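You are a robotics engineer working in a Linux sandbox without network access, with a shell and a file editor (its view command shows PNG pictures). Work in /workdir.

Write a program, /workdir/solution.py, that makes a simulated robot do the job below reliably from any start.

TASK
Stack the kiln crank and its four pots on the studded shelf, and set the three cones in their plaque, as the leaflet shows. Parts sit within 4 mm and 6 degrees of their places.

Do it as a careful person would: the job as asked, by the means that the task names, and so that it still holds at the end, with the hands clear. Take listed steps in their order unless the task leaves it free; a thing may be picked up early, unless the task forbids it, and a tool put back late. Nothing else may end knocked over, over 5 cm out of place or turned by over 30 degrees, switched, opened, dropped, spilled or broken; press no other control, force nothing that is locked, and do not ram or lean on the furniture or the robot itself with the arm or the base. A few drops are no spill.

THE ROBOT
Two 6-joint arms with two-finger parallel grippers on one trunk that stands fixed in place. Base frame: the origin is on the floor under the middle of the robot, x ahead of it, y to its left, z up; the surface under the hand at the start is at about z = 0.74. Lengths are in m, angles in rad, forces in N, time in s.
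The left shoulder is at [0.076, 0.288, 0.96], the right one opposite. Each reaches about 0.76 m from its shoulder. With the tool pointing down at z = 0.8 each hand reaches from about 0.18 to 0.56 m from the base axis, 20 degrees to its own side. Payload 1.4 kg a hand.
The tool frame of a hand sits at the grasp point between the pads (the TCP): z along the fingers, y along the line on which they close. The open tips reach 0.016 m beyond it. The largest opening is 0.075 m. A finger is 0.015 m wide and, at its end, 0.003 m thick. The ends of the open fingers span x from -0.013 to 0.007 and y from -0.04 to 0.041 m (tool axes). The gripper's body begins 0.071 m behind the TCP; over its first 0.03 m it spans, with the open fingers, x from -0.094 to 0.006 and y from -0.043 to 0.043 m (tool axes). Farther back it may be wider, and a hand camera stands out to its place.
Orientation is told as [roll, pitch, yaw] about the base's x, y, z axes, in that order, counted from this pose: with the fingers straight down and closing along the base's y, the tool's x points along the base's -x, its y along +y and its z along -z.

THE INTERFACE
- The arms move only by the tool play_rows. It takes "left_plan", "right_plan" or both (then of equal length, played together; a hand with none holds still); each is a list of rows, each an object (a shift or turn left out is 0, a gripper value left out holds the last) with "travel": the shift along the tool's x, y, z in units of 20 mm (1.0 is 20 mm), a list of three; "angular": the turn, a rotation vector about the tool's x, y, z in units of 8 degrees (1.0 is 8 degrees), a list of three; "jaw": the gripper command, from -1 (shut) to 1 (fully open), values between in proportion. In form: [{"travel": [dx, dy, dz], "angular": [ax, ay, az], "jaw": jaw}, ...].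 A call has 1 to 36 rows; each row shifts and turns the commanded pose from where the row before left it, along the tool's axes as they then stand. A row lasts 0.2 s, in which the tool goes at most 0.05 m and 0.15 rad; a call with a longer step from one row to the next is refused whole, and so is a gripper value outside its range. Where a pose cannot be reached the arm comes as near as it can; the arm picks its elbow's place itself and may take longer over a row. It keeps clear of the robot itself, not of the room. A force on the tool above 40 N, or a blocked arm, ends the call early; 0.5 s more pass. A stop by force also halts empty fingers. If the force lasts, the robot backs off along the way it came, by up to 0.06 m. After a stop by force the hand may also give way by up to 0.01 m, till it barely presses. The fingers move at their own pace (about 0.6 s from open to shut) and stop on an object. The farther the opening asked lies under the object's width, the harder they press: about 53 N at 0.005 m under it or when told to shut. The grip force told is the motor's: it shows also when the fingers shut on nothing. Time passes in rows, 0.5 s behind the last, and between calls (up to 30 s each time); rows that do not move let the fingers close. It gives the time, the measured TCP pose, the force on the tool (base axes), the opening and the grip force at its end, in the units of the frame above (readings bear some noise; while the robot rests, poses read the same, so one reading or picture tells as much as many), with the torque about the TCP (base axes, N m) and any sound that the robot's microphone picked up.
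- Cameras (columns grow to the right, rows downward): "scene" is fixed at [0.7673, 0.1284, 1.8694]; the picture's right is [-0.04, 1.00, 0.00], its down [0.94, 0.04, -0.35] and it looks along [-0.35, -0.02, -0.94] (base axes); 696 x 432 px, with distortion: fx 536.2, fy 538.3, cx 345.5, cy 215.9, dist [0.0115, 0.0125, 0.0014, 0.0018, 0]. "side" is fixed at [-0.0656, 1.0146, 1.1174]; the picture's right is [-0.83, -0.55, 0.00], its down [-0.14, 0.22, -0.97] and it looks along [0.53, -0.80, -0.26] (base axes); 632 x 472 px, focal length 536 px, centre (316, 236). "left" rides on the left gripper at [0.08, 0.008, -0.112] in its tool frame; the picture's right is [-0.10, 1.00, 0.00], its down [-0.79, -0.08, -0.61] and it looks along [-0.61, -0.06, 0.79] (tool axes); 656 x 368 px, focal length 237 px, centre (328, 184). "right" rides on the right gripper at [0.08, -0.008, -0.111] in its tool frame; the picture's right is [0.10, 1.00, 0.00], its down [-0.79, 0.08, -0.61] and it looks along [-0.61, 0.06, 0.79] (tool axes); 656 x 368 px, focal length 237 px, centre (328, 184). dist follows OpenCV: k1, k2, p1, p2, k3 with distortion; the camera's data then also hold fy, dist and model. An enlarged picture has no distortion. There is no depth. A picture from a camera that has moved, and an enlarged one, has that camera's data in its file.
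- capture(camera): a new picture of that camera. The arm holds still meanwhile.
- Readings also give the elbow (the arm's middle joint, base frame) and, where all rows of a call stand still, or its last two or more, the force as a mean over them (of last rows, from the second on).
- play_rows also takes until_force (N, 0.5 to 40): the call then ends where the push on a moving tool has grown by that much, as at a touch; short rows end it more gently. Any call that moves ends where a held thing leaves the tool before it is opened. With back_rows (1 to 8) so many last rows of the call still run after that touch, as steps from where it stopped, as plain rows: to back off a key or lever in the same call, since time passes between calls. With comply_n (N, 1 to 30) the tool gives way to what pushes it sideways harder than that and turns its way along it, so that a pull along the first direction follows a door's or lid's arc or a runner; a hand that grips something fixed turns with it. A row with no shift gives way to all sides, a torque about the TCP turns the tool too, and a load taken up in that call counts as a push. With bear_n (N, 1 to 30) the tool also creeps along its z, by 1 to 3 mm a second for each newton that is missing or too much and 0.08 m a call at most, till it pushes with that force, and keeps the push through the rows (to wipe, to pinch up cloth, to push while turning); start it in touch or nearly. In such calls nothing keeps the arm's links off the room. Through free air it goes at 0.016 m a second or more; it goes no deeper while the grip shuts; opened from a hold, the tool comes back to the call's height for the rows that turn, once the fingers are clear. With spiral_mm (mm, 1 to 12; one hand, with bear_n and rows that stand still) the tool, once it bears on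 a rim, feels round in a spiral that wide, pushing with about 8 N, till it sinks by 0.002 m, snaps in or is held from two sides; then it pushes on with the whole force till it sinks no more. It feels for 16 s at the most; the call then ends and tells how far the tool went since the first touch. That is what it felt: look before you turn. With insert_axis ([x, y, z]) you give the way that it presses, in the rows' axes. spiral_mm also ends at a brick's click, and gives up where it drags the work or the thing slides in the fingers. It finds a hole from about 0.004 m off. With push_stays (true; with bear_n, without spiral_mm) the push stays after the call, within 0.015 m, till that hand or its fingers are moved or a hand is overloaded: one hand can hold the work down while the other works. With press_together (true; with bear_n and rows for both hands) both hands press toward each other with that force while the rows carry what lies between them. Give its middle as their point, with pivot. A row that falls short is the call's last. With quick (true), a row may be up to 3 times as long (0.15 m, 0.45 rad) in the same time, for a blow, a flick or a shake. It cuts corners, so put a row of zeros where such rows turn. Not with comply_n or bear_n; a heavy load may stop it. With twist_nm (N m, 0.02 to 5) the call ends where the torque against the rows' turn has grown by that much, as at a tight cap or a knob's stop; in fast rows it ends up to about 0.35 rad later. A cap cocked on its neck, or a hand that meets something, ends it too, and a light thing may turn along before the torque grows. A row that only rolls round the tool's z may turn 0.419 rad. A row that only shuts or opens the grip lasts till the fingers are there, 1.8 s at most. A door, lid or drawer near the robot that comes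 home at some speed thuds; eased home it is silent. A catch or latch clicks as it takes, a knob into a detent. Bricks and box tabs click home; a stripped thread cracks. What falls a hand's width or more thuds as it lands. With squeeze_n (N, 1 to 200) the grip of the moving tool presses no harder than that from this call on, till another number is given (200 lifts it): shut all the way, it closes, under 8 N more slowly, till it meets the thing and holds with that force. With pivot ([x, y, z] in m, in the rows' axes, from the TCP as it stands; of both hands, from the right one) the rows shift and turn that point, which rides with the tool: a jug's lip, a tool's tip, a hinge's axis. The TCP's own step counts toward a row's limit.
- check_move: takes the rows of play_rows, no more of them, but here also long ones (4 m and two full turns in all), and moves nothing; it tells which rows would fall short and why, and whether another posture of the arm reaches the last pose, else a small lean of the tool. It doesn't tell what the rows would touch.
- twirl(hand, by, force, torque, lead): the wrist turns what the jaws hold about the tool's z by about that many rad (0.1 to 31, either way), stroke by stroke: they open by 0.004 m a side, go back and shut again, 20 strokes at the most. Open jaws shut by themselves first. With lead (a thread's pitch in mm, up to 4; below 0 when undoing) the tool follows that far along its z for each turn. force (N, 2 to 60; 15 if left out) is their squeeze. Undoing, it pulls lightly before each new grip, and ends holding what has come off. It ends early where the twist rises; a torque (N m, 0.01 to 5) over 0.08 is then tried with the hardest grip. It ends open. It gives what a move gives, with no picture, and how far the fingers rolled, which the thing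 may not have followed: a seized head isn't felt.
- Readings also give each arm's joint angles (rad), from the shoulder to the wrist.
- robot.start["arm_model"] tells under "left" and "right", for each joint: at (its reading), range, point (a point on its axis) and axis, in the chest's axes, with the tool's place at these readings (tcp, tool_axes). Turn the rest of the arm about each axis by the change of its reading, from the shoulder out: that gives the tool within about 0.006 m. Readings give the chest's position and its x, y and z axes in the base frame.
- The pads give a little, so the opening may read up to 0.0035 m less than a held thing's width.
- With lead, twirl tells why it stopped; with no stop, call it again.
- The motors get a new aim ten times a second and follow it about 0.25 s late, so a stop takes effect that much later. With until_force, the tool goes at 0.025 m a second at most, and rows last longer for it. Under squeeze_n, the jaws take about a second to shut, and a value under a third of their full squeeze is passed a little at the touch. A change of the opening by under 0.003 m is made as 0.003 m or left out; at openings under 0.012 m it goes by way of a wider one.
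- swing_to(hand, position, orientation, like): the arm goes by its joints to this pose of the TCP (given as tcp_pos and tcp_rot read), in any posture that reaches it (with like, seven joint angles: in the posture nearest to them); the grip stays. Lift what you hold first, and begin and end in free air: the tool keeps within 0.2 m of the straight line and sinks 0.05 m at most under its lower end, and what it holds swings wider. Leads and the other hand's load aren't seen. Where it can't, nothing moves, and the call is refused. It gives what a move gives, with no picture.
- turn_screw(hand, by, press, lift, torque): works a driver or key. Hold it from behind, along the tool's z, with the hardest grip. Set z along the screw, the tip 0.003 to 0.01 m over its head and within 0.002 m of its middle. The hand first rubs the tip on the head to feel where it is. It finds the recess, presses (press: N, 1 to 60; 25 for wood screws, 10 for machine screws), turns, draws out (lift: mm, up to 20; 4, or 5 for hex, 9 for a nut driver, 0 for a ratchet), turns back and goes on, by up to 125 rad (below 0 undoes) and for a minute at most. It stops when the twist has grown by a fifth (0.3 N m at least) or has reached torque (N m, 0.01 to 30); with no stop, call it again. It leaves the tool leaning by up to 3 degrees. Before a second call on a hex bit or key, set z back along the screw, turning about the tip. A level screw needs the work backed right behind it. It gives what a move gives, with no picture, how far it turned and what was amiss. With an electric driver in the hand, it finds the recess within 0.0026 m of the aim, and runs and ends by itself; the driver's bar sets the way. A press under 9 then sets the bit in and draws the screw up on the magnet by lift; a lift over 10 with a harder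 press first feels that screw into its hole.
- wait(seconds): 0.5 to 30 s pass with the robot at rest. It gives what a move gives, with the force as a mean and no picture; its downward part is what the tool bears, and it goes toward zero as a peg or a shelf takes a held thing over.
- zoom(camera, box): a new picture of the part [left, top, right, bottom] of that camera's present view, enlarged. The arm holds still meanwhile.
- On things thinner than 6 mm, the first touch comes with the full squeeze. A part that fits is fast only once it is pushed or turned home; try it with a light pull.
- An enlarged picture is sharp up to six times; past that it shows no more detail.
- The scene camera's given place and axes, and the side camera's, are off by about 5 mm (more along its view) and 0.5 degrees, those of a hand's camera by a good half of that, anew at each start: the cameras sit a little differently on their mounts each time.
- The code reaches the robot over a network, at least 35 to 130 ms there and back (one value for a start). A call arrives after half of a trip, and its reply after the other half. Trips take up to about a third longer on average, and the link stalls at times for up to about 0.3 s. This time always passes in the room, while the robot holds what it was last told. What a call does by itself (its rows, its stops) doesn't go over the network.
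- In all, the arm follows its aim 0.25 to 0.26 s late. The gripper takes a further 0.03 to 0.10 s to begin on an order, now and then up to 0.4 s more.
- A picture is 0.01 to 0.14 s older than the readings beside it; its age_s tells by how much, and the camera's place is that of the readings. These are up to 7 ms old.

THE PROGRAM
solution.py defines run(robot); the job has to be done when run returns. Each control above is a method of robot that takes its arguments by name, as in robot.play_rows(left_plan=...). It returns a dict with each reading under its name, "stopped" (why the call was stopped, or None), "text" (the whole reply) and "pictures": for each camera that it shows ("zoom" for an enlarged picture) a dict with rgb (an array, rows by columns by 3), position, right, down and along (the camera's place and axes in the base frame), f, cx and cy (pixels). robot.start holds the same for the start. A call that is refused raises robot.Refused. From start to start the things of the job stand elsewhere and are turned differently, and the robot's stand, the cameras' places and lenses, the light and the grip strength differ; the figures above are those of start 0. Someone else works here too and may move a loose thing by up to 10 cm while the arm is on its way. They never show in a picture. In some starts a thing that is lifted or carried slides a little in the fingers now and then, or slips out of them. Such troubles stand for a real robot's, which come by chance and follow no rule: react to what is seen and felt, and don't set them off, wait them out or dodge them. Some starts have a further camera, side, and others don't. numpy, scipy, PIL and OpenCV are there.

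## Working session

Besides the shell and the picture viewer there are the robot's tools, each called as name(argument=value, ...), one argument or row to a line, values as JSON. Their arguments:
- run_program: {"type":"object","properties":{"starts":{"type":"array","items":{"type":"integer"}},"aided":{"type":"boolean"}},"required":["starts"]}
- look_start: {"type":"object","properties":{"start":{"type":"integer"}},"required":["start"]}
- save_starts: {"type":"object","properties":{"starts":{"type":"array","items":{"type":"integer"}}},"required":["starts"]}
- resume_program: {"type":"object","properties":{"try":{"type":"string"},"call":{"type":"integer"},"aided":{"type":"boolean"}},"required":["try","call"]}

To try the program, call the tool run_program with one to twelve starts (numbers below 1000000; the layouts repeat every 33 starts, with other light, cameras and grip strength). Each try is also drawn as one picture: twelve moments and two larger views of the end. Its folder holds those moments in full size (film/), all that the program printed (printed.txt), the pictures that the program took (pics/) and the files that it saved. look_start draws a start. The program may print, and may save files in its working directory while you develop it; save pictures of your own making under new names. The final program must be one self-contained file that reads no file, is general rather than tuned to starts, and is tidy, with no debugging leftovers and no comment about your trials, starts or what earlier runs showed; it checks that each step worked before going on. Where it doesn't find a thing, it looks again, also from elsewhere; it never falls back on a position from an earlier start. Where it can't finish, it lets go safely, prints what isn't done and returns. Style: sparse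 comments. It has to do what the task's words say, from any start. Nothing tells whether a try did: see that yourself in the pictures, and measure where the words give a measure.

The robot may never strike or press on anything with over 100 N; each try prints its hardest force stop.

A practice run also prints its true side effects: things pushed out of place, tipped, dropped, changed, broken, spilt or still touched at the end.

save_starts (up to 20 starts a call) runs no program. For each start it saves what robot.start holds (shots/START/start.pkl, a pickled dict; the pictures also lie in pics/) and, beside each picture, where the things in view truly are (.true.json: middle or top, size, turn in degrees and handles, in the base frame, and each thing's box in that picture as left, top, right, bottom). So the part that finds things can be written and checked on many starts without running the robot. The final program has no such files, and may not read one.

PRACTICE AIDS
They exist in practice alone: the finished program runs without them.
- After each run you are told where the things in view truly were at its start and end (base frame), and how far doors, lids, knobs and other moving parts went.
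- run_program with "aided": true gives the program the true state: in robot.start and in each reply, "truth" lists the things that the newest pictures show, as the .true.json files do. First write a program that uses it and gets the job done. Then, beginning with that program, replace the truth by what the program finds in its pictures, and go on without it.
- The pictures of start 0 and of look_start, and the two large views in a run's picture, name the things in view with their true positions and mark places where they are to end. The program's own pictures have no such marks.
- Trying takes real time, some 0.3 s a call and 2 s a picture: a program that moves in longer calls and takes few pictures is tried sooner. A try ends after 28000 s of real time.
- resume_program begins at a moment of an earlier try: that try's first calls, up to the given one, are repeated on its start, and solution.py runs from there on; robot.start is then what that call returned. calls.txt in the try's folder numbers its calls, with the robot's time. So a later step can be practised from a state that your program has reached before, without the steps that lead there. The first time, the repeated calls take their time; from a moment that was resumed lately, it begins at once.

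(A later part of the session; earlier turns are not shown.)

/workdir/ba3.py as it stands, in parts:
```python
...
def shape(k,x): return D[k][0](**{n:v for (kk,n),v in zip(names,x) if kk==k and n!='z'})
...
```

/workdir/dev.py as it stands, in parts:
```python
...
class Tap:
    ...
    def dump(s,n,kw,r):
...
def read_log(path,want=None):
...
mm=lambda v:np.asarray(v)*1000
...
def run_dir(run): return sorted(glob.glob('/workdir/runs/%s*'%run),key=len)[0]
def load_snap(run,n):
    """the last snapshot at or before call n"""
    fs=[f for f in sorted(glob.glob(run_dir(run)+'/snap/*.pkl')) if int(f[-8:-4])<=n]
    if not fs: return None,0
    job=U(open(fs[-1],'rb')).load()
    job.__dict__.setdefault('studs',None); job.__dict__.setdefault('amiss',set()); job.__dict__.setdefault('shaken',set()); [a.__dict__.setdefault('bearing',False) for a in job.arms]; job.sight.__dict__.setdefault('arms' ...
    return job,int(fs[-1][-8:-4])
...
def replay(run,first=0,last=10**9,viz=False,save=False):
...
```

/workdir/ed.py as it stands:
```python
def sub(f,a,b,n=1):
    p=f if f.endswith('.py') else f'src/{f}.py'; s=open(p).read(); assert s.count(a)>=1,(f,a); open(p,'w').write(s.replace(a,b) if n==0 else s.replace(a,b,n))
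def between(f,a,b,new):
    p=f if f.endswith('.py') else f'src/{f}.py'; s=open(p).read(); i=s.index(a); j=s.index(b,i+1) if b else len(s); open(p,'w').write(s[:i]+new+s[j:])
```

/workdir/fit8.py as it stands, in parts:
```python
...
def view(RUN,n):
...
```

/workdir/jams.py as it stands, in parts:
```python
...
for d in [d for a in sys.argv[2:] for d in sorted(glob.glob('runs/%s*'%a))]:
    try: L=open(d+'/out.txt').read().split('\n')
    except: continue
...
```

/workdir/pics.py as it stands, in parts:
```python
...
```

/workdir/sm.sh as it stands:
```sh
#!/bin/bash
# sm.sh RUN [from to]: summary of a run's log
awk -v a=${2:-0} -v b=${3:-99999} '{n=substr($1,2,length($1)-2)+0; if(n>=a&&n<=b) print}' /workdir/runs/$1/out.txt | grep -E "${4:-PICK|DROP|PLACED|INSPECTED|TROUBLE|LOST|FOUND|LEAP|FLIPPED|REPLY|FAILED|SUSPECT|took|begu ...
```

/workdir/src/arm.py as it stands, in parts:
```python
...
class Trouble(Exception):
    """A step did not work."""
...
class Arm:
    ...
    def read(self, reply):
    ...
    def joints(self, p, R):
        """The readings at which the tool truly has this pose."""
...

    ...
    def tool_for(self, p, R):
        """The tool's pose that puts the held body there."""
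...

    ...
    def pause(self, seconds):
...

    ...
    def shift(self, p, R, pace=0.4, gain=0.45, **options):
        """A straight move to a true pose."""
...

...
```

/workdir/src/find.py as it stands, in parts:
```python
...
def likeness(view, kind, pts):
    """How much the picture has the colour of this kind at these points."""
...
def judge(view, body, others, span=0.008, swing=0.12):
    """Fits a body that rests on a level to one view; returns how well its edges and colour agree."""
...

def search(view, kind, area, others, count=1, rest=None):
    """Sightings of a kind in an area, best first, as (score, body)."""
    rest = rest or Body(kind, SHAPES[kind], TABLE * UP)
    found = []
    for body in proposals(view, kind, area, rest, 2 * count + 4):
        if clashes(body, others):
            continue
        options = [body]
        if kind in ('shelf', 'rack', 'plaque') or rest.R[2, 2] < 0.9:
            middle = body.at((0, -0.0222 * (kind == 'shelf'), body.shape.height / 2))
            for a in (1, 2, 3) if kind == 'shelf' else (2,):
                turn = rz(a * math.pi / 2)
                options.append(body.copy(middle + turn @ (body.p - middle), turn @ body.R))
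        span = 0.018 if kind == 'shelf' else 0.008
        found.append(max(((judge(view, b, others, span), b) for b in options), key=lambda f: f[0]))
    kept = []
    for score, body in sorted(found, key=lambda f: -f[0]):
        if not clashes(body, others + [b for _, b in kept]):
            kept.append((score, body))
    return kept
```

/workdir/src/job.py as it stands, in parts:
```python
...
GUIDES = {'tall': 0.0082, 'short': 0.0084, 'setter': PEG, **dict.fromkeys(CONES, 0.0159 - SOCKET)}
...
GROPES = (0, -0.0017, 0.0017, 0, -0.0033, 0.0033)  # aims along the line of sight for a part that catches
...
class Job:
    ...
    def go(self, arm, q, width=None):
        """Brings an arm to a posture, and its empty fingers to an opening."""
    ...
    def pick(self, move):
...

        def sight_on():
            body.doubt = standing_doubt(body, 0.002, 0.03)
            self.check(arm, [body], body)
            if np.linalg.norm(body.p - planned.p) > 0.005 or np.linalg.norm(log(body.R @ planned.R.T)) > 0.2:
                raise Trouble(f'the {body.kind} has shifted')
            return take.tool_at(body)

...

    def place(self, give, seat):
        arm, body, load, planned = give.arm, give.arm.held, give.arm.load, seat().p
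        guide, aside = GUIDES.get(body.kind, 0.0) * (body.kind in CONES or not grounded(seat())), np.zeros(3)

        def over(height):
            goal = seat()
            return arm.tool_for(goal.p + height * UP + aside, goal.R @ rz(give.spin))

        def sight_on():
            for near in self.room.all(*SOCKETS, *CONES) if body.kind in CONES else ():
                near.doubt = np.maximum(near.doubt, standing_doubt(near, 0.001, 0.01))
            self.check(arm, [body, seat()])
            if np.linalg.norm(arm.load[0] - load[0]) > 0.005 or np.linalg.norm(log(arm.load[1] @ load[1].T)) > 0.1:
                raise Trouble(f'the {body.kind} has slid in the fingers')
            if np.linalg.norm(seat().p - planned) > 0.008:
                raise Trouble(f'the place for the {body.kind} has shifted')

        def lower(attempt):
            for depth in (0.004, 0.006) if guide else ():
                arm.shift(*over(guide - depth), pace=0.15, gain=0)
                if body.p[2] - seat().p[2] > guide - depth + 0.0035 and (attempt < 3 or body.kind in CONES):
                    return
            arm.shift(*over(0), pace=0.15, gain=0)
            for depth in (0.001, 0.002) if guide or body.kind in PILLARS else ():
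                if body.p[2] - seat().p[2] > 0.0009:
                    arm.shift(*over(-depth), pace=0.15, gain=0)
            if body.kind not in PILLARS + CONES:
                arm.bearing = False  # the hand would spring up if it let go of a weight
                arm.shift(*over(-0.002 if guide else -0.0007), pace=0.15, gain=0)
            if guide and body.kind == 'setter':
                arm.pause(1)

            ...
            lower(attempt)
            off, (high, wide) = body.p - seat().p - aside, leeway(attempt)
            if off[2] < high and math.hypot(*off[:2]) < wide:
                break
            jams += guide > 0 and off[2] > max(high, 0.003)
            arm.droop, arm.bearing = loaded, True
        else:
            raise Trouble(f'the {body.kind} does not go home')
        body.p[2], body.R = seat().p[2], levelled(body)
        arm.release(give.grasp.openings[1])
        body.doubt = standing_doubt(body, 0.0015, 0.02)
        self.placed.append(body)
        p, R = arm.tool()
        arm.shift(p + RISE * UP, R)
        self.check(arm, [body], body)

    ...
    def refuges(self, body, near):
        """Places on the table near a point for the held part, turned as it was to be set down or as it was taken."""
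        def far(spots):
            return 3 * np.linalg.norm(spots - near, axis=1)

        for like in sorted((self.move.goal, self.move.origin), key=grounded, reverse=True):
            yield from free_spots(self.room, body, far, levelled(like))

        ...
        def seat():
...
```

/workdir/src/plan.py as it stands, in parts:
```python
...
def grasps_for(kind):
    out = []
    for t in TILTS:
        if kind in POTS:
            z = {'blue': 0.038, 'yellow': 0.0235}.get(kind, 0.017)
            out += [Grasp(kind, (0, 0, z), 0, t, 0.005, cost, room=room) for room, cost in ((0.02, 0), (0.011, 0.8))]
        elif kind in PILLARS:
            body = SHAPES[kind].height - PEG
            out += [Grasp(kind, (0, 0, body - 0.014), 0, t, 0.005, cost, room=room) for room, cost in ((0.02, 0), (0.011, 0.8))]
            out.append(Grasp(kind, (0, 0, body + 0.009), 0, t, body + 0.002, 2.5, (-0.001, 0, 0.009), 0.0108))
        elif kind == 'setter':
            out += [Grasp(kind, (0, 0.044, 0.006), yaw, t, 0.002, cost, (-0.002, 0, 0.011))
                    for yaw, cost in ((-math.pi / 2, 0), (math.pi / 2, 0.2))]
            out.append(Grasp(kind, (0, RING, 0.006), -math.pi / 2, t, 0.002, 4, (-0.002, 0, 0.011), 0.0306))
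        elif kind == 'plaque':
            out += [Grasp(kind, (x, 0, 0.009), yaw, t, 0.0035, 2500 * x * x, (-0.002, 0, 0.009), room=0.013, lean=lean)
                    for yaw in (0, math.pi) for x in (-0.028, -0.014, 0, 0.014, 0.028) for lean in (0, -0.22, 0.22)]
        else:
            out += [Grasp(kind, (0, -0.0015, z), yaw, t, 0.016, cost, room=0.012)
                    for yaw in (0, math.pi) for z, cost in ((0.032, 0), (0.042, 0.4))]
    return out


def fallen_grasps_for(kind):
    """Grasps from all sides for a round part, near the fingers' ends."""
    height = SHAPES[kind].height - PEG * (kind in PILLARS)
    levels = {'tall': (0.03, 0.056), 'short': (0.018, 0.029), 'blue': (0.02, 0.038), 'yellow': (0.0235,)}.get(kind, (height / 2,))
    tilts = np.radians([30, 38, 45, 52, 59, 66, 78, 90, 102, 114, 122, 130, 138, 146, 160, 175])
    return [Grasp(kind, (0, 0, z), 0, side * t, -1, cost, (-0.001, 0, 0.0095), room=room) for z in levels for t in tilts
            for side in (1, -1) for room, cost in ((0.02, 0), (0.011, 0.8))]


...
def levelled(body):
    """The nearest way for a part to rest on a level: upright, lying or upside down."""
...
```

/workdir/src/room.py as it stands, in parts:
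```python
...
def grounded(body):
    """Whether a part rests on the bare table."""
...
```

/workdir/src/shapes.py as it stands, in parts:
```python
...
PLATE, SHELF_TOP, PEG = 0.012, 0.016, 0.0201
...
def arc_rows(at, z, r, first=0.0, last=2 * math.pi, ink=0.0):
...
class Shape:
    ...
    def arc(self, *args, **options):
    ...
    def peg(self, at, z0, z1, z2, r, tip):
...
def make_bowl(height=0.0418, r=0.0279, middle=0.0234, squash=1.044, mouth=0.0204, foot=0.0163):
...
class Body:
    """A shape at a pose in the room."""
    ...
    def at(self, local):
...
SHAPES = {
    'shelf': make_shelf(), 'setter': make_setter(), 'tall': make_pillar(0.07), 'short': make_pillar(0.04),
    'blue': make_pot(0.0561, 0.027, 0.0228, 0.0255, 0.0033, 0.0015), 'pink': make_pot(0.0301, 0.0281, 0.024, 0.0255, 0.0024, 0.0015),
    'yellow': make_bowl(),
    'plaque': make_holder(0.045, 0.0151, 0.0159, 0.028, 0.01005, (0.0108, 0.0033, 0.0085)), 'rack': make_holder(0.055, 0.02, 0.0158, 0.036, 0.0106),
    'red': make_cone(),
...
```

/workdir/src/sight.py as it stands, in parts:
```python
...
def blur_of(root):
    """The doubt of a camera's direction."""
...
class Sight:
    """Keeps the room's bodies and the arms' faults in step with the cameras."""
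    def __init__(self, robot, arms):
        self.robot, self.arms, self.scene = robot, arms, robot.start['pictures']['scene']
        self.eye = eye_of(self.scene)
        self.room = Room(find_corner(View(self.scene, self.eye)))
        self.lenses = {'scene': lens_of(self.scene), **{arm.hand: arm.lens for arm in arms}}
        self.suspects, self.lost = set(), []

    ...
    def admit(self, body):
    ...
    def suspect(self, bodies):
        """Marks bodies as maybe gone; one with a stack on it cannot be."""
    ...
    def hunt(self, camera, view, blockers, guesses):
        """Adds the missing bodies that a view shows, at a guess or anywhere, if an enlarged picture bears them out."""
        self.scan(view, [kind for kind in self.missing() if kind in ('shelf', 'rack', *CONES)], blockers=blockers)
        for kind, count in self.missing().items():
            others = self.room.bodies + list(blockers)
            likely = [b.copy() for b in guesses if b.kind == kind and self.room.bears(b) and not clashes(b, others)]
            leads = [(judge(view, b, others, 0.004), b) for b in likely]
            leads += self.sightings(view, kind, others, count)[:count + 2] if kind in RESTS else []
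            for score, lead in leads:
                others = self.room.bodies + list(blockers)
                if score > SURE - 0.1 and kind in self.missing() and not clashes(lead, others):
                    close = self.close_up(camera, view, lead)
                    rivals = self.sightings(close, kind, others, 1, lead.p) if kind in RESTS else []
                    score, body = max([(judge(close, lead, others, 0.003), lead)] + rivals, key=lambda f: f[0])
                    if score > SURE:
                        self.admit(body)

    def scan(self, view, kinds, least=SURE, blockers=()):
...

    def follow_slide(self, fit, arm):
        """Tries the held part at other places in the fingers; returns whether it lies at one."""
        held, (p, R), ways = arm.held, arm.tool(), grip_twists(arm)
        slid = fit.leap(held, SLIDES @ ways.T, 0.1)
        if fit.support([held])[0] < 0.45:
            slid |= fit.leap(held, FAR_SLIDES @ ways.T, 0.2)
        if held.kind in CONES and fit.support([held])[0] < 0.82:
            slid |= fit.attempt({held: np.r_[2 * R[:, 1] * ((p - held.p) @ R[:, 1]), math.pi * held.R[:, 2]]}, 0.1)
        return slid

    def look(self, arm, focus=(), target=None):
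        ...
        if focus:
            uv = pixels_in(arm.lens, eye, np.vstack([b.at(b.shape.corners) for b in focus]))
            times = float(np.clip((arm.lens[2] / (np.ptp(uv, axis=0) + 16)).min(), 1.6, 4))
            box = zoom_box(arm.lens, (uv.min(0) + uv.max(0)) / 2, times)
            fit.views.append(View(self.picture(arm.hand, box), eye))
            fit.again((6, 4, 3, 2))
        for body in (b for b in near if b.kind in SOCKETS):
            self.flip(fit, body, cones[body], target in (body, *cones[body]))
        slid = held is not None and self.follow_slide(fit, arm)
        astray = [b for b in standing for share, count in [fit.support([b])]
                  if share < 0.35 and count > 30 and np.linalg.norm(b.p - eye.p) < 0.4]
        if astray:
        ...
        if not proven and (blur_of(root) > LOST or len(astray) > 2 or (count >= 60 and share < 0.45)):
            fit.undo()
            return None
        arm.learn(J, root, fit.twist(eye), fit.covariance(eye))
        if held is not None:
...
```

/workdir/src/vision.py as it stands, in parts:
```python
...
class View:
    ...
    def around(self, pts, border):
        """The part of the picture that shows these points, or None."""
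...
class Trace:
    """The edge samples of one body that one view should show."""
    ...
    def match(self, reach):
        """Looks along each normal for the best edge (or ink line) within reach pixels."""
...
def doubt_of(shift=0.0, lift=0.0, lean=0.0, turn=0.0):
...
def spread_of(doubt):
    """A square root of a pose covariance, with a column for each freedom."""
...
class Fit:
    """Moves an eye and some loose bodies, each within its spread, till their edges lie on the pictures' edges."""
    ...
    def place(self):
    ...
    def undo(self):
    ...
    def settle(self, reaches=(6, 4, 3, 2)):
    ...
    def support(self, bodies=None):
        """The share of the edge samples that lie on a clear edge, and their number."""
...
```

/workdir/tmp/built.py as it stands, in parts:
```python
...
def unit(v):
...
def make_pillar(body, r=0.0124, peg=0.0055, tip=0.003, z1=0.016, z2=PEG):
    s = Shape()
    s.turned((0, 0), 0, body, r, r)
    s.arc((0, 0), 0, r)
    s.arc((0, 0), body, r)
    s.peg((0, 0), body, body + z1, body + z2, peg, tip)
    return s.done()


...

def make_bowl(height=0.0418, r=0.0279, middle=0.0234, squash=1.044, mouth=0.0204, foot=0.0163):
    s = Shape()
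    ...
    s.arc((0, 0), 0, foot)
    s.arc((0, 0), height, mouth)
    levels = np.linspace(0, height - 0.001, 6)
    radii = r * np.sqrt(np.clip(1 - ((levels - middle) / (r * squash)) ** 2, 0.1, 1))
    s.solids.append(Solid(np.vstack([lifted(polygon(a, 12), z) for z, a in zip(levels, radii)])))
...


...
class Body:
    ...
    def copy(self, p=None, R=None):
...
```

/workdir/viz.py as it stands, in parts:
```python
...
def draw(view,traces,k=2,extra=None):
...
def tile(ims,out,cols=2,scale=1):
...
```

View /workdir/tmp/a.png

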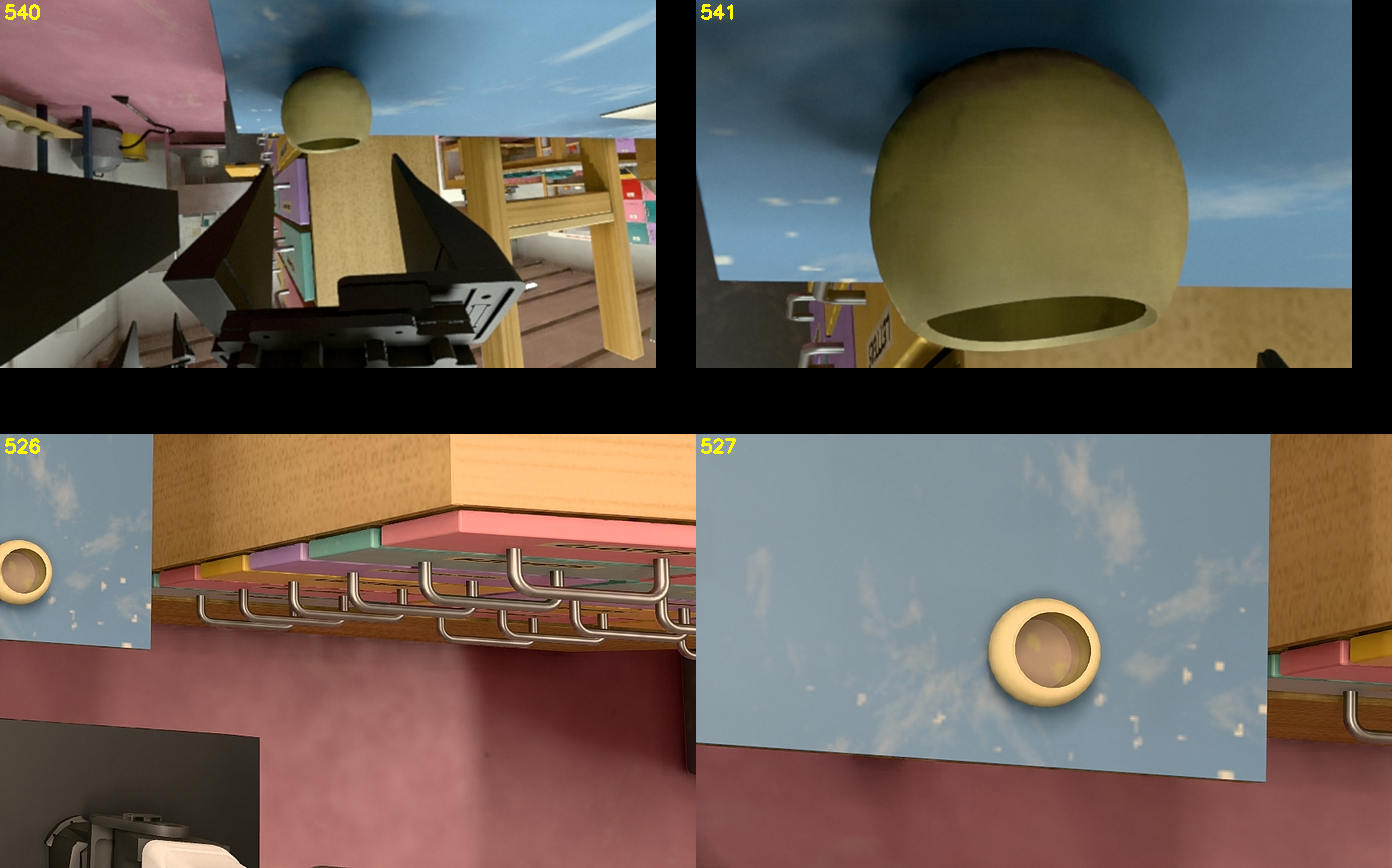

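```bash
cd /workdir && ./sm.sh 028_start29 100 262 "PICK|DROP|PLACED|TROUBLE|LOST|FOUND|LEAP|REPLY|FAILED|look|grip" | head -50; python - <<'EOF'
import sys; sys.path.insert(0,'/workdir')
from dev import *
for i,(n,kw,r) in enumerate(read_log(run_dir('028_start29')+'/log.pkl',())):
    if i in(128,132,137,147,152,156,260,270,284):
        print(i,n,[(t['centre'],t['yaw'],t['tilt']) for t in r.get('truth',[]) if 'tall' in t['name']])
EOF
python pics.py 028_start29 tmp/a.png 3 0.7 132 136 137 141 142 146 147 150 151
```

```text
[102] look l [-0.5 0.1 -0.3 -1. -0. -0.4] 0.88/2190 tall [-0.5 0.2 0. 6.9 10.8 -0.2] 0.79/331 5s
[105] look l [-0.1 0.1 0.3 -0.1 -0.1 -0.4] 0.88/2155 tall [-0.6 0.2 0. 6.5 12.5 -0.2] 0.79/348 5s
[113] look l [0.1 0.2 0. 0.1 0. -0.2] 0.85/2067 tall [-0.6 0.3 0. 0. 0. 0. ] 0.77/490 4s
[113] PLACED tall [0.8 -0.5 0. ] vs shelf [62.7 -35.4 16. ] yaw -0.0 t=288
[113] PICK tall left [424.4 -122.4 740. ] -> [456.5 267.3 756. ] tilt 28 pt [0. 0. 56.] cost 0.0+0.0
[117] look l [0. -0.3 -0.3 0.6 -0.8 0.9] 0.83/2070 tall [0.2 0.1 0. 0. 0. 0. ] 0.77/482 3s
[121] look l [-0. -0.2 0.1 -0.4 -0.6 -0.1] 0.84/2025 tall [-0.1 0. 0. 0. 0. 0. ] 0.79/490 4s
[123] grip 23.9 27.4
[126] look l [0.5 -0.1 1.4 -2.8 -2.2 0.8] 0.81/1710 tall [0.6 -0.8 0.5 -2.3 -0.1 -0.1] 0.81/355 4s
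[127] DROP tall [425.3 -95.8 816. ]
[129] grip 0.0 44.1
[129] TROUBLE the left arm was stopped: dev drop
[130] LOST tall [426.2 -96.2 818.2]
[132] look l [-0.3 0.2 0.2 0.2 0.1 -0.7] 0.86/339 1s
[133] FOUND tall [417. -168.6 752.4] lean 90
[133] PICK tall left [417. -168.6 752.4] -> [259.5 606. 740. ] tilt 59 pt [0. 0. 56.] cost 2.6+0.5
[137] look l [0.7 -0. -0.1 2.6 0.9 -0. ] 0.85/1667 tall [-0.3 -0.4 0. 0. 0. -3.9] 0.90/170 4s
[141] look l [-0.4 -0.1 -0.5 0.7 0.6 -0.3] 0.81/1460 tall [-0. -1. 0. 0. 0. -2.2] 0.87/132 4s
[145] grip 24.2 25.3
[148] look l [0.4 0.8 -0.1 0.4 0.7 0.7] 0.82/1638 tall [-0.1 0.2 -0.1 6.7 -0.4 -2.2] 0.71/346 4s
[152] look l [1.1 -0.4 0.7 3.1 1.7 -0.3] 0.83/1143 tall [0.4 -0. 0. -2.1 -7.6 0.1] 0.65/391 3s
[155] look l [0.2 0.2 0.8 0.6 0. 1.4] 0.83/1070 tall [0.3 0.1 -0. -0.2 -5. 0.2] 0.65/393 3s
[162] look l [0.4 -0.1 0.7 0.5 -0.5 0.6] 0.84/1158 tall [-1.3 0.7 -0.1 10.8 21. 0. ] 0.65/389 3s
[169] look l [0.9 -0.5 1. 0.3 -1.1 -0.3] 0.83/1184 tall [-1.5 0.8 -0.1 12.2 24.5 0. ] 0.65/392 3s
[176] look l [0.3 0.3 1. -0.6 -1.7 2.1] 0.83/1200 tall [-1.5 0.8 -0.1 12.2 24.4 -0.1] 0.65/391 3s
[183] look l [0.6 0.2 1.1 0.1 -1.8 1.1] 0.83/1194 tall [-1.5 0.8 -0.1 12.8 25.3 0. ] 0.64/391 3s
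[190] look l [0.2 0. 0.7 -0.4 -0.9 0.8] 0.83/1195 tall [-1.5 0.8 -0.1 12.7 25.7 0. ] 0.65/391 3s
[194] TROUBLE the tall does not go home
[199] look l [-1.1 -0.1 -1.5 1.7 2.9 -2. ] 0.82/1001 tall [-1.6 0.9 0. 14.4 26.6 0.3] 0.65/405 4s
[202] look l [-0.2 0.3 0.3 0.4 0.5 0.8] 0.84/1148 tall [-1.6 0.9 -0.1 13.9 27. -0.1] 0.66/397 3s
[209] look l [0.2 0.1 0.3 0.1 -0. 0.7] 0.84/1247 tall [-4.6 2.2 -0.2 37.5 78.3 -0.5] 0.66/397 3s
[216] look l [0.4 0.3 0.9 -0. -0.9 1.6] 0.84/1301 tall [-4.9 2.3 -0.4 39. 81.9 -0.6] 0.65/395 3s
[223] look l [0.5 0.1 0.7 -0.4 -0.8 1. ] 0.84/1312 tall [-5.1 2.5 -0.4 42.4 86.1 0. ] 0.65/399 4s
[230] look l [0.2 0.2 0.5 -0.3 -1. 1.6] 0.83/1317 tall [-5.4 2.7 -0.4 45.3 90.9 -0.4] 0.65/396 3s
[237] look l [0.2 0.1 0.6 0.3 -1. 0.2] 0.84/1333 tall [-6.1 3.1 -0.5 52.6 102.9 -0.2] 0.64/396 4s
[237] TROUBLE the tall has slid in the fingers
[243] look l [-0.6 0.4 -0.6 0.5 3.1 -1. ] 0.76/1102 tall [0.6 -0.4 6.7 -77. -66.2 0.8] 0.51/377 3s
[246] look l [0. 0. 0.2 0.9 -0.2 -0.7] 0.71/903 tall [0.5 -0.2 6.7 -79.3 -68.8 1.9] 0.53/400 3s
[253] look l [0.7 0.1 0.5 0.9 -1. -0.3] 0.71/995 tall [0.4 -0.2 6.7 -72.9 -64.8 -1.1] 0.49/393 3s
[262] look l [-0. 0.3 0.4 1.1 -0.1 0.1] 0.75/1065 tall [0.8 0.6 0. 0. 0. 8.7] 0.58/507 3s
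[262] PLACED tall [68.3 -32.8 12.1] vs shelf [-371.6 -156.6 12.1] yaw -0.0 t=638
[262] PICK tall left [327.8 573.2 752.1] -> [347. 581. 740.] tilt 52 pt [0. 0. 56.] cost 0.3+0.0
128 play_rows [([0.574, 0.212, 0.801], -152.0, 0), ([0.425, -0.139, 0.753], 176.0, 90), ([0.468, 0.146, 0.801], 73.0, 0)]
132 capture [([0.574, 0.212, 0.801], -152.0, 0), ([0.425, -0.139, 0.753], 176.0, 90), ([0.468, 0.146, 0.801], 73.0, 0)]
137 zoom [([0.574, 0.212, 0.801], -152.0, 0), ([0.425, -0.139, 0.753], 176.0, 90), ([0.468, 0.146, 0.801], 73.0, 0)]
147 capture [([0.574, 0.212, 0.801], -152.0, 0), ([0.425, -0.138, 0.791], 175.0, 90), ([0.468, 0.146, 0.801], 73.0, 0)]
152 zoom [([0.574, 0.212, 0.801], -152.0, 0), ([0.271, 0.612, 0.799], -3.0, 179), ([0.468, 0.146, 0.801], 73.0, 0)]
156 play_rows [([0.574, 0.212, 0.801], -152.0, 0), ([0.271, 0.611, 0.785], -2.0, 179), ([0.468, 0.146, 0.801], 73.0, 0)]
260 play_rows [([0.574, 0.212, 0.801], -152.0, 0), ([0.321, 0.598, 0.753], -139.0, 90), ([0.468, 0.146, 0.801], 73.0, 0)]
270 capture [([0.574, 0.212, 0.801], -152.0, 0), ([0.321, 0.598, 0.753], -139.0, 90), ([0.468, 0.146, 0.801], 73.0, 0)]
284 play_rows [([0.574, 0.212, 0.801], -152.0, 0), ([0.365, 0.592, 0.785], 79.0, 178), ([0.468, 0.146, 0.801], 73.0, 0)]
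```

View /workdir/tmp/a.png

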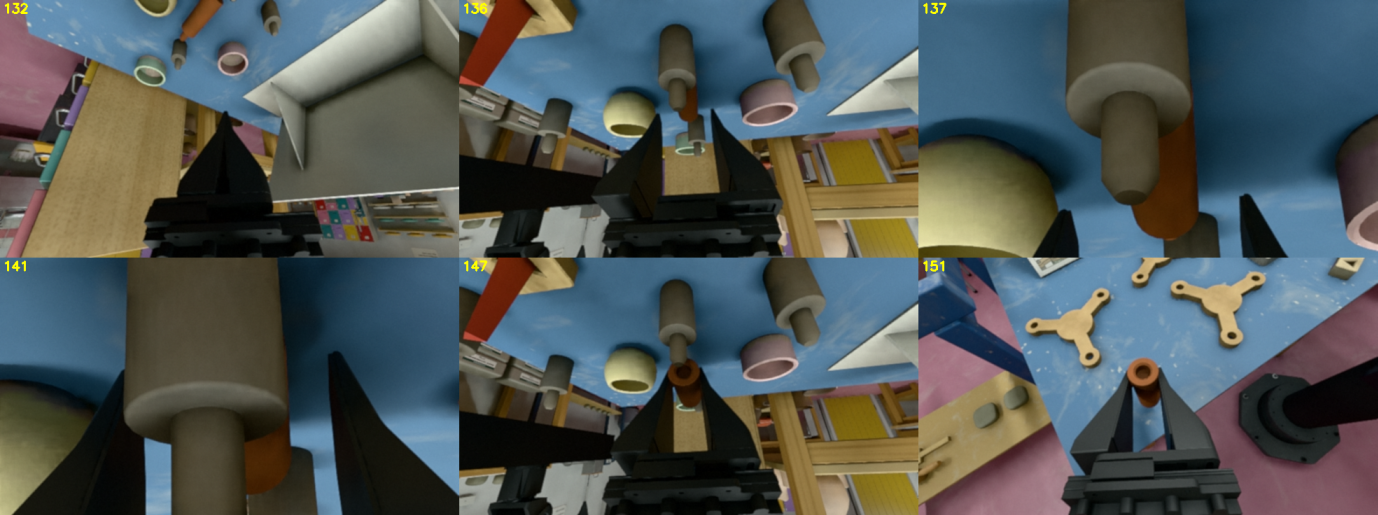

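```bash
cd /workdir && python - <<'EOF'
from ed import *
between('job',"    def place(self, give, seat):","        def sight_on():\n            for near",'''    def place(self, give, seat):
        arm, body, load, planned = give.arm, give.arm.held, give.arm.load, seat().p
        guide, aside = GUIDES.get(body.kind, 0.0) * (body.kind in CONES or not grounded(seat())), np.zeros(3)
        on_pegs = guide > 0 and body.kind == 'setter'

        def over(height, trim=0.0):
            goal = seat()
            return arm.tool_for(goal.p + height * UP + aside + trim, goal.R @ rz(give.spin))

        def miss():
            return body.p - seat().p - aside

''')
between('job',"        def lower(attempt):","        body.p[2], body.R = seat().p[2], levelled(body)",'''        def sink(height, trim=0.0):
            arm.shift(*over(height, trim), pace=0.15, gain=0)

        def lower(attempt):
            for depth in (0.005, 0.01) if on_pegs else (0.004, 0.006) if guide else ():
                sink(guide - depth)
                if miss()[2] > (guide - 0.003 if on_pegs else guide - depth + 0.0035) + 0.004 * (on_pegs and depth < 0.01):
                    if attempt < 3 or body.kind not in PILLARS:
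                        return
            sink(0)
            for depth in (0.001, 0.002) if guide or body.kind in PILLARS else ():
                if miss()[2] > 0.0009:
                    sink(-depth)
            if body.kind not in PILLARS + CONES:
                arm.bearing = False  # the hand would spring up if it let go of a weight
                sink(-0.002 if guide else -0.0007)
            trim = np.zeros(3)
            for _ in range(4 * on_pegs):  # pillars that are pushed aslant would rock once the setter is let go
                if math.hypot(*miss()[:2]) < 0.0007:
                    break
                trim -= 0.8 * miss() * [1, 1, 0]
                sink(-0.002, trim)
            if on_pegs:
                arm.pause(1)

        def leeway(attempt):
            """How far over its place and how far beside it the part may be let go."""
            if not guide:
                return 0.007 if attempt else 0.002, 0.0015 + 0.0004 * attempt
            if on_pegs:
                return min(0.0012 + 0.0004 * attempt, 0.0025), 0.001 + 0.0001 * attempt
            return 0.005 if body.kind in CONES else 0.002, 0.01

        self.go(arm, arm.joints(*over(RISE)))
        sight_on()
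        hover, jams = guide + (0.006 if body.kind == 'plaque' else 0.003), 0
        for attempt in range(6):
            aside = unit((body.p - arm.eye().p) * [1, 1, 0]) * GROPES[jams] * (not on_pegs)
            arm.shift(*over(hover + 0.006))
            sight_on()
            loaded = arm.droop
            rest = arm.settle(*over(hover), 0.0007 if body.kind in CONES else 0.001, 0.0015, arm.load[0])[2]
            if rest < -0.009:
                arm.droop = loaded
                raise Trouble(f'something holds the {body.kind} up')
            loaded = arm.droop if rest > -0.0025 else loaded
            lower(attempt)
            high, wide = leeway(attempt)
            if miss()[2] < high and math.hypot(*miss()[:2]) < wide:
                break
            jams += guide > 0
            arm.droop, arm.bearing = loaded, True
        else:
            raise Trouble(f'the {body.kind} does not go home')
''')
sub('job',"""            for depth in (0.005, 0.01) if on_pegs else (0.004, 0.006) if guide else ():
                sink(guide - depth)
                if miss()[2] > (guide - 0.003 if on_pegs else guide - depth + 0.0035) + 0.004 * (on_pegs and depth < 0.01):
                    if attempt < 3 or body.kind not in PILLARS:
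                        return
""","""            for depth, lag in ((0.009, 0.006),) if on_pegs else ((0.004, 0.0035), (0.006, 0.0035)) if guide else ():
                sink(guide - depth)
                if miss()[2] > guide - depth + lag and (attempt < 3 or body.kind not in PILLARS):
                    return
""")
sub('job',"""        for like in sorted((self.move.goal, self.move.origin), key=grounded, reverse=True):""",
"""        ends = [self.move.goal, self.move.origin]
        for like in sorted(ends if self.move.setbacks < 2 else ends[::-1], key=grounded, reverse=True):""")
sub('shapes',"    s.arc((0, 0), 0, r)\n    s.arc((0, 0), body, r)","    s.arc((0, 0), 0, r)\n    s.arc((0, 0), 0, 0.0067)\n    s.arc((0, 0), body, r)")
sub('shapes',"mouth=0.0204, foot","mouth=0.0204, inner=0.0186, foot")
sub('shapes',"    s.arc((0, 0), height, mouth)\n","    s.arc((0, 0), height, mouth)\n    s.arc((0, 0), height, inner)\n")
sub('find','''def search(view''','''def barrel(kind):
    """A round part's length without its peg."""
    return SHAPES[kind].height - PEG * (kind in PILLARS)


def search(view''')
sub('find',"""        span = 0.018 if""","""        if kind in PILLARS and rest.R[2, 2] < 0.9:
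            options += [b.copy(b.at(barrel(kind) * UP), rz(math.pi) @ b.R) for b in options]
        span = 0.018 if""")
sub('plan',"            body = SHAPES[kind].height - PEG\n","            body = barrel(kind)\n")
sub('plan',"    height = SHAPES[kind].height - PEG * (kind in PILLARS)\n    levels = {'tall': (0.03, 0.056), 'short': (0.018, 0.029), 'blue': (0.02, 0.038), 'yellow': (0.0235,)}.get(kind, (height / 2,))",
 "    levels = {'tall': (0.03, 0.056), 'short': (0.018, 0.029), 'blue': (0.02, 0.038), 'yellow': (0.0235,)}.get(kind, (0.015,))")
sub('sight',"self.suspects, self.lost = set(), []","self.suspects, self.refound, self.lost = set(), set(), []")
sub('sight',"                    if score > SURE:\n                        self.admit(body)","                    if score > SURE:\n                        self.admit(body)\n                        self.refound.add(body)")
sub('sight','''    def follow_slide(self''','''    def upend(self, fit, body):
        """Tries a round part that may have fallen the other end up."""
        return fit.attempt({body: np.r_[barrel(body.kind) * body.R[:, 2], math.pi * body.R[:, 1]]}, 0.05)

    def follow_slide(self''')
sub('sight',"""        slid = held is not None and self.follow_slide(fit, arm)
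""","""        if target in self.refound and (target.kind in POTS or target.kind in PILLARS and target.lean > FALLEN):
            self.upend(fit, target)
        slid = held is not None and self.follow_slide(fit, arm)
""")
sub('sight',"""        if held.kind in CONES and fit.support""","""        if held in self.refound and held.kind in POTS + PILLARS:
            slid |= self.upend(fit, held)
        if held.kind in CONES and fit.support""")
sub('sight',"""            fit.undo()
            return None""","""            fit.undo()
            self.suspect(astray if blur_of(root) < LOST else ())
            return None""")
sub('dev.py',"job.__dict__.setdefault('studs',None);","job.__dict__.setdefault('studs',None); job.sight.__dict__.setdefault('refound',set());")
EOF
grep -n "def undo" -A4 src/vision.py; python dev.py 028_start25 513 545 2>&1 | cut -c1-200 | tail -22
```

```text
214:    def undo(self):
215-        self.x[:] = 0
216-        self.place()
217-
218-    def scores(self, thing, twists, spread):
[514] END of replay capture play_rows
```

```bash
cd /workdir && ls runs/028_start25/snap | tail -14 | tr '\n' ' '; python dev.py 028_start25 517 528 2>&1 | cut -c1-200 | tail -5; echo; python dev.py 028_start25 545 552 -v 2>&1 | cut -c1-200 | tail -8; echo; ls runs/028_start29/snap | tr '\n' ' '; python dev.py 028_start29 131 153 2>&1 | cut -c1-200 | grep -v shift | tail -22
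```

```text
0465.pkl 0480.pkl 0497.pkl 0512.pkl 0517.pkl 0545.pkl 0552.pkl 0559.pkl 0566.pkl 0573.pkl 0580.pkl 0587.pkl 0609.pkl 0616.pkl [518]   look l [0. 0. 0. 0. 0. 0.] 0.00/0   0s
[527] FOUND yellow [ 283.9 -269.2  780.8] lean 180
[529] END of replay play_rows play_rows

[545] PICK yellow left [ 283.5 -267.3  780.8] -> [363.5 492.9 767.9] tilt 130 pt [ 0.   0.  23.5] cost 0.0+0.2
[548]   look FAILED left
[550]   look FAILED left
[550] TROUBLE the left camera does not show what was expected
Setback: the left camera does not show what was expected
[552]     shift miss [ 0.  -0.2  2.2] [ 1.8 -1.9  1.2] droop [-1.9  2.8  3.  -7.2  2.9 -0.5] F [-0.4 -0.2 -0.7]
[552] PICK yellow left [ 283.5 -267.3  780.8] -> [363.5 492.9 767.9] tilt 130 pt [ 0.   0.  23.5] cost 0.0+0.2
[553] END of replay play_rows play_rows

0026.pkl 0041.pkl 0054.pkl 0068.pkl 0085.pkl 0099.pkl 0113.pkl 0126.pkl 0131.pkl 0148.pkl 0196.pkl 0239.pkl 0262.pkl 0276.pkl 0292.pkl 0307.pkl 0329.pkl 0342.pkl 0355.pkl 0371.pkl 0386.pkl 0401.pkl 0416.pkl 0431.pkl 0447.pkl [132]   look l [-0.3  0.2  0.3  0.1  0.2 -0.6] 0.84/358   0s
[133] FOUND tall [ 417.  -168.7  752.4] lean 90
[133] PICK tall left [ 417.  -168.7  752.4] -> [259.5 606.  740. ] tilt 59 pt [ 0.  0. 56.] cost 2.6+0.5
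[137]   noflip tall 1 0.90/170->0.92/172
[137]   look l [ 0.7 -0.  -0.1  2.7  0.9 -0.1] 0.82/1738  tall [-0.3 -0.3  0.   0.   0.  -4.3] 0.90/170  1s
[138]   settle [ 0.6 -0.1  2.4] in 0
[141]   noflip tall 1 0.87/133->0.87/129
[141]   look l [-0.4 -0.1 -0.5  0.8  0.5 -0.3] 0.80/1473  tall [-0.  -0.9  0.   0.   0.  -1.9] 0.87/134  1s
[144]   settle [-0.1 -0.   0.1] in 3
[145]   grip 24.2 25.3
[148]   FLIPPED tall 1 0.71/346->0.78/337
[148]   look l [ 0.5  0.8 -0.   0.4  0.6  0.8] 0.79/1752  tall [ 0.   0.  -0.1 -1.7  0.1  0.3] 0.78/337  1s
[152]   noflip tall 1 0.79/370->0.66/391
[152]   look l [ 1.  -0.5  0.7  4.1  1.9 -0.5] 0.88/1123  tall [ 0.1  0.1 -0.4 -0.3 -1.6  0.4] 0.79/370  1s
[154] END of replay capture capture
```

```bash
cd /workdir && cat > t.py <<'EOF'
import sys; sys.path.insert(0,'/workdir')
import dev; from dev import *
from viz import draw,tile
f=Sight.sightings; ims=[]
def g(s,view,kind,others,count,near=None):
    r=f(s,view,kind,others,count,near); print(kind,near is not None,[('%.2f'%sc,mm(b.p),int(math.degrees(b.lean))) for sc,b in r[:6]])
    if near is not None:
        for sc,b in r[:3]:
            v=view.around(b.at(b.shape.corners),30); ims.append(draw(v,[Trace(v,b,[],2)],3))
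        for R,z in ((np.eye(3),0),):
            b=r[0][1].copy(np.r_[r[0][1].p[:2],TABLE],R); sc=judge(view,b,others); print('upright',sc,mm(b.p),likeness(view,'yellow',b.at(PROBES['yellow'])).round(1)); v=view.around(b.at(b.shape.corners),30); ims.append(draw(v,[Trace(v,b,[],2)],3))
    return r
Sight.sightings=g
dev.replay('028_start25',517,528)
tile(ims,'tmp/a.png',4)
EOF
python t.py | cut -c1-330
```

```text
[518]   look l [0. 0. 0. 0. 0. 0.] 0.00/0   0s
yellow False [('0.24', array([ 645.8, -258.7,  767.9]), 90), ('0.22', array([ 609.3, -233.1,  767.9]), 90), ('0.14', array([ 630.8, -250.2,  780.8]), 180), ('0.13', array([ 631.2, -231.3,  740. ]), 0)]
yellow False [('0.70', array([ 283.5, -267.8,  740. ]), 0), ('0.66', array([ 284. , -269.5,  780.8]), 180), ('0.66', array([ 267.4, -249. ,  767.9]), 90), ('0.61', array([495.5, 103.8, 783.9]), 90), ('0.33', array([423.9, 124.4, 969.9]), 90), ('0.31', array([448.1, 166.4, 969.9]), 90)]
yellow True [('0.65', array([ 283.9, -269.2,  780.8]), 180), ('0.62', array([ 283.4, -267.8,  740. ]), 0), ('0.54', array([ 278.5, -243.4,  767.9]), 90)]
upright 0.6239677 [ 283.4 -267.8  740. ] [0.9 0.9 0.9 0.9 0.8 0.9 0.9 0.8 0.9 0.9 0.9 0.8]
[527] FOUND yellow [ 283.9 -269.2  780.8] lean 180
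[529] END of replay play_rows play_rows
```

View /workdir/tmp/a.png

```text
read_image /workdir/tmp/a.png failed: ret.returncode=1, ret.stderr=b'convert: the picture is 8352x1302 pixels; each side may be at most 4096\n'
```

```bash
cd /workdir && cat viz.py | head -30; python - <<'EOF'
import cv2,numpy as np
im=cv2.imread('/workdir/tmp/a.png'); w=im.shape[1]//4
print(im.shape)
out=[]
for k in range(4):
    t=im[:,k*w:(k+1)*w]; out.append(cv2.resize(t,None,fx=0.33,fy=0.33,interpolation=cv2.INTER_AREA))
cv2.imwrite('/workdir/tmp/a.png',np.vstack([np.hstack(out[:2]),np.hstack(out[2:])]))
EOF
```

```text
import sys; sys.path.insert(0,'/workdir/src')
from vision import *
def draw(view,traces,k=2,extra=None):
    im=cv2.resize(view.rgb[:,:,::-1].clip(0,255).astype('u1'),None,fx=k,fy=k,interpolation=cv2.INTER_CUBIC)
    for t in traces:
        if t.view is not view: continue
        t.match(3); uv=t.image()[0]; ok=(np.abs(t.misses())<1.2)&(t.weight>0.4)
        for (u,v),o in zip((uv+0.5)*k-0.5,ok): cv2.circle(im,(int(round(u*8)),int(round(v*8))),6,(0,255,0) if o else (0,0,255),-1,cv2.LINE_AA,3)
    return im
def tile(ims,out,cols=2,scale=1):
    h=max(i.shape[0] for i in ims); w=max(i.shape[1] for i in ims); rows=(len(ims)+cols-1)//cols
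    M=np.zeros((rows*h,cols*w,3),np.uint8)
    for k,i in enumerate(ims): M[(k//cols)*h:(k//cols)*h+i.shape[0],(k%cols)*w:(k%cols)*w+i.shape[1]]=i
    if scale!=1: M=cv2.resize(M,None,fx=scale,fy=scale,interpolation=cv2.INTER_AREA)
    cv2.imwrite(out,M)
(1302, 8352, 3)
```

View /workdir/tmp/a.png

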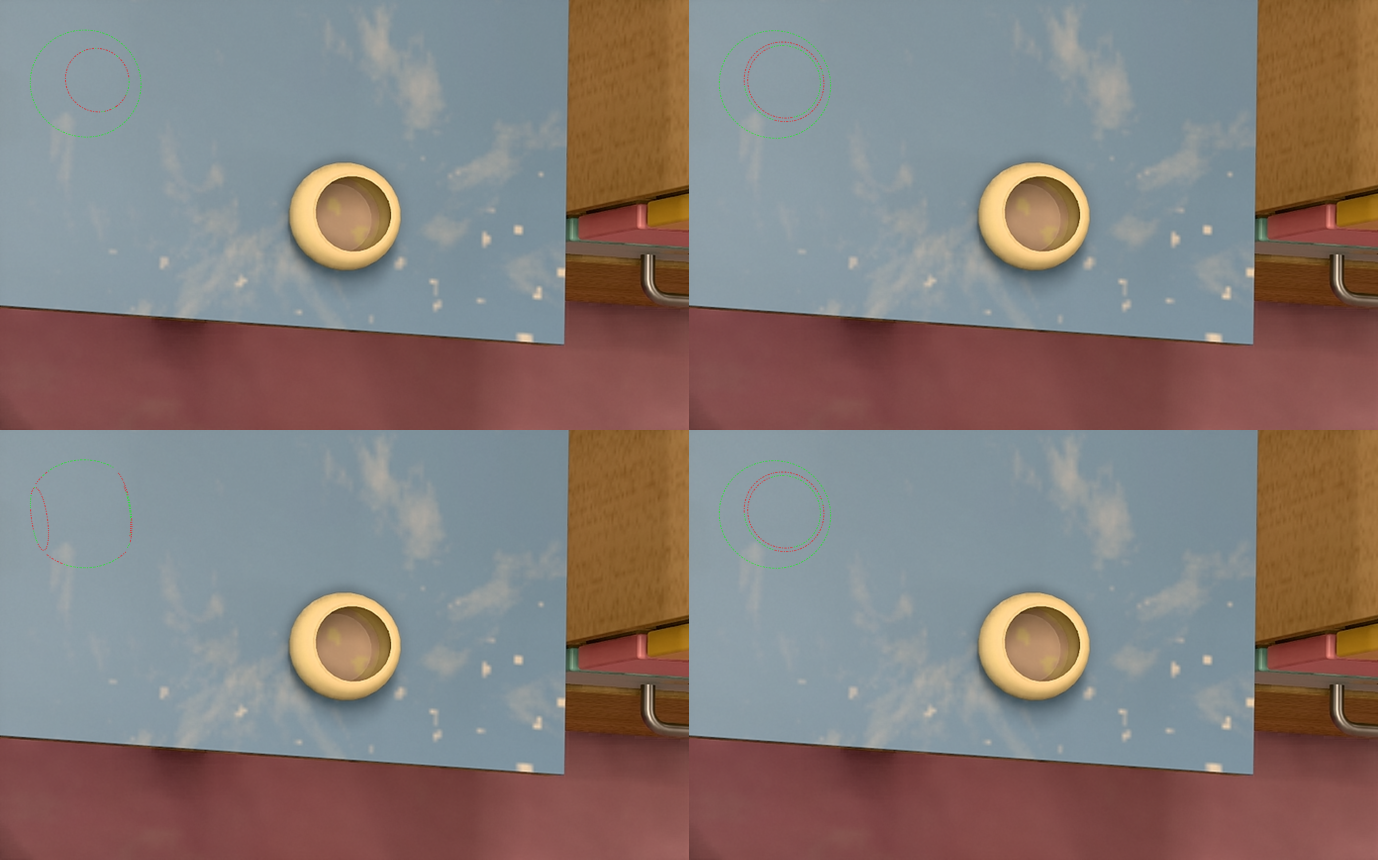

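```bash
cd /workdir && cat > t.py <<'EOF'
import sys,re,io; sys.path.insert(0,'/workdir')
import dev; from dev import *
import shapes,contextlib
from viz import draw,tile
data=[]
for run in ('024_start11','024_start12','024_start17','028_start27'):
    L=open(run_dir(run)+'/out.txt').read().split('\n')
    a=[int(re.match(r'\[(\d+)',l)[1]) for l in L if 'PICK yellow' in l][0]; b=[int(re.match(r'\[(\d+)',l)[1]) for l in L if 'PLACED yellow' in l][0]
    dev.KEEP={}
    with contextlib.redirect_stdout(io.StringIO()): dev.replay(run,a,b)
    for n,(views,bl,_,_,_) in dev.KEEP.items():
        if n>a and len(views)>1:
            v,e=views[1]; v.eye=e; data.append((run,n,v,bl))
pickle.dump(data,open('tmp/yel.pkl','wb'))
print(len(data))
EOF
python t.py; cat > t2.py <<'EOF'
import sys; sys.path.insert(0,'/workdir')
from dev import *
from viz import draw,tile
data=pickle.load(open('tmp/yel.pkl','rb'))
def bowl(rings):
    s=make_bowl(); s.rows=[arc_rows((0,0),0,0.0163)]+[arc_rows((0,0),z,r) for r,z in rings]; s.edges=np.vstack(s.rows); return s
def ev(rings,ims=None):
    out=[]
    for run,n,v,bl in data:
        y=next(b for b in bl if b.kind=='yellow'); b=Body('yellow',bowl(rings),y.p,y.R)
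        f=Fit([v],[b],{b:spread_of(doubt_of(0.002,0.001,0.02))},spread_of(doubt_of()),[x for x in bl if x is not y],gap=3).settle((4,3,2))
        out.append(f.support())
        if ims is not None: ims.append(draw(v,f.traces,1))
    o=np.array(out); return o[:,0].mean(),(o[:,0]*o[:,1]).mean()
print('old',ev([(0.0204,0.0418)]))
for r in (0.0178,0.0182,0.0186,0.019,0.0194):
    print(r,*['%.2f/%d'%ev([(r,z)]) for z in (0.0405,0.0412,0.0418,0.0425)])
ims=[]; print(ev([(0.0204,0.0418),(0.0186,0.0418)],ims)); tile(ims[::3],'tmp/a.png',3,0.7)
EOF
python t2.py
```

```text
Traceback (most recent call last):
  File "/workdir/t.py", line 14, in <module>
    pickle.dump(data,open('tmp/yel.pkl','wb'))
    ~~~~~~~~~~~^^^^^^^^^^^^^^^^^^^^^^^^^^^^^^^
AttributeError: Can't get local object 'make_holder.<locals>.<lambda>'
Traceback (most recent call last):
  File "/workdir/t2.py", line 4, in <module>
    data=pickle.load(open('tmp/yel.pkl','rb'))
EOFError: Ran out of input
```

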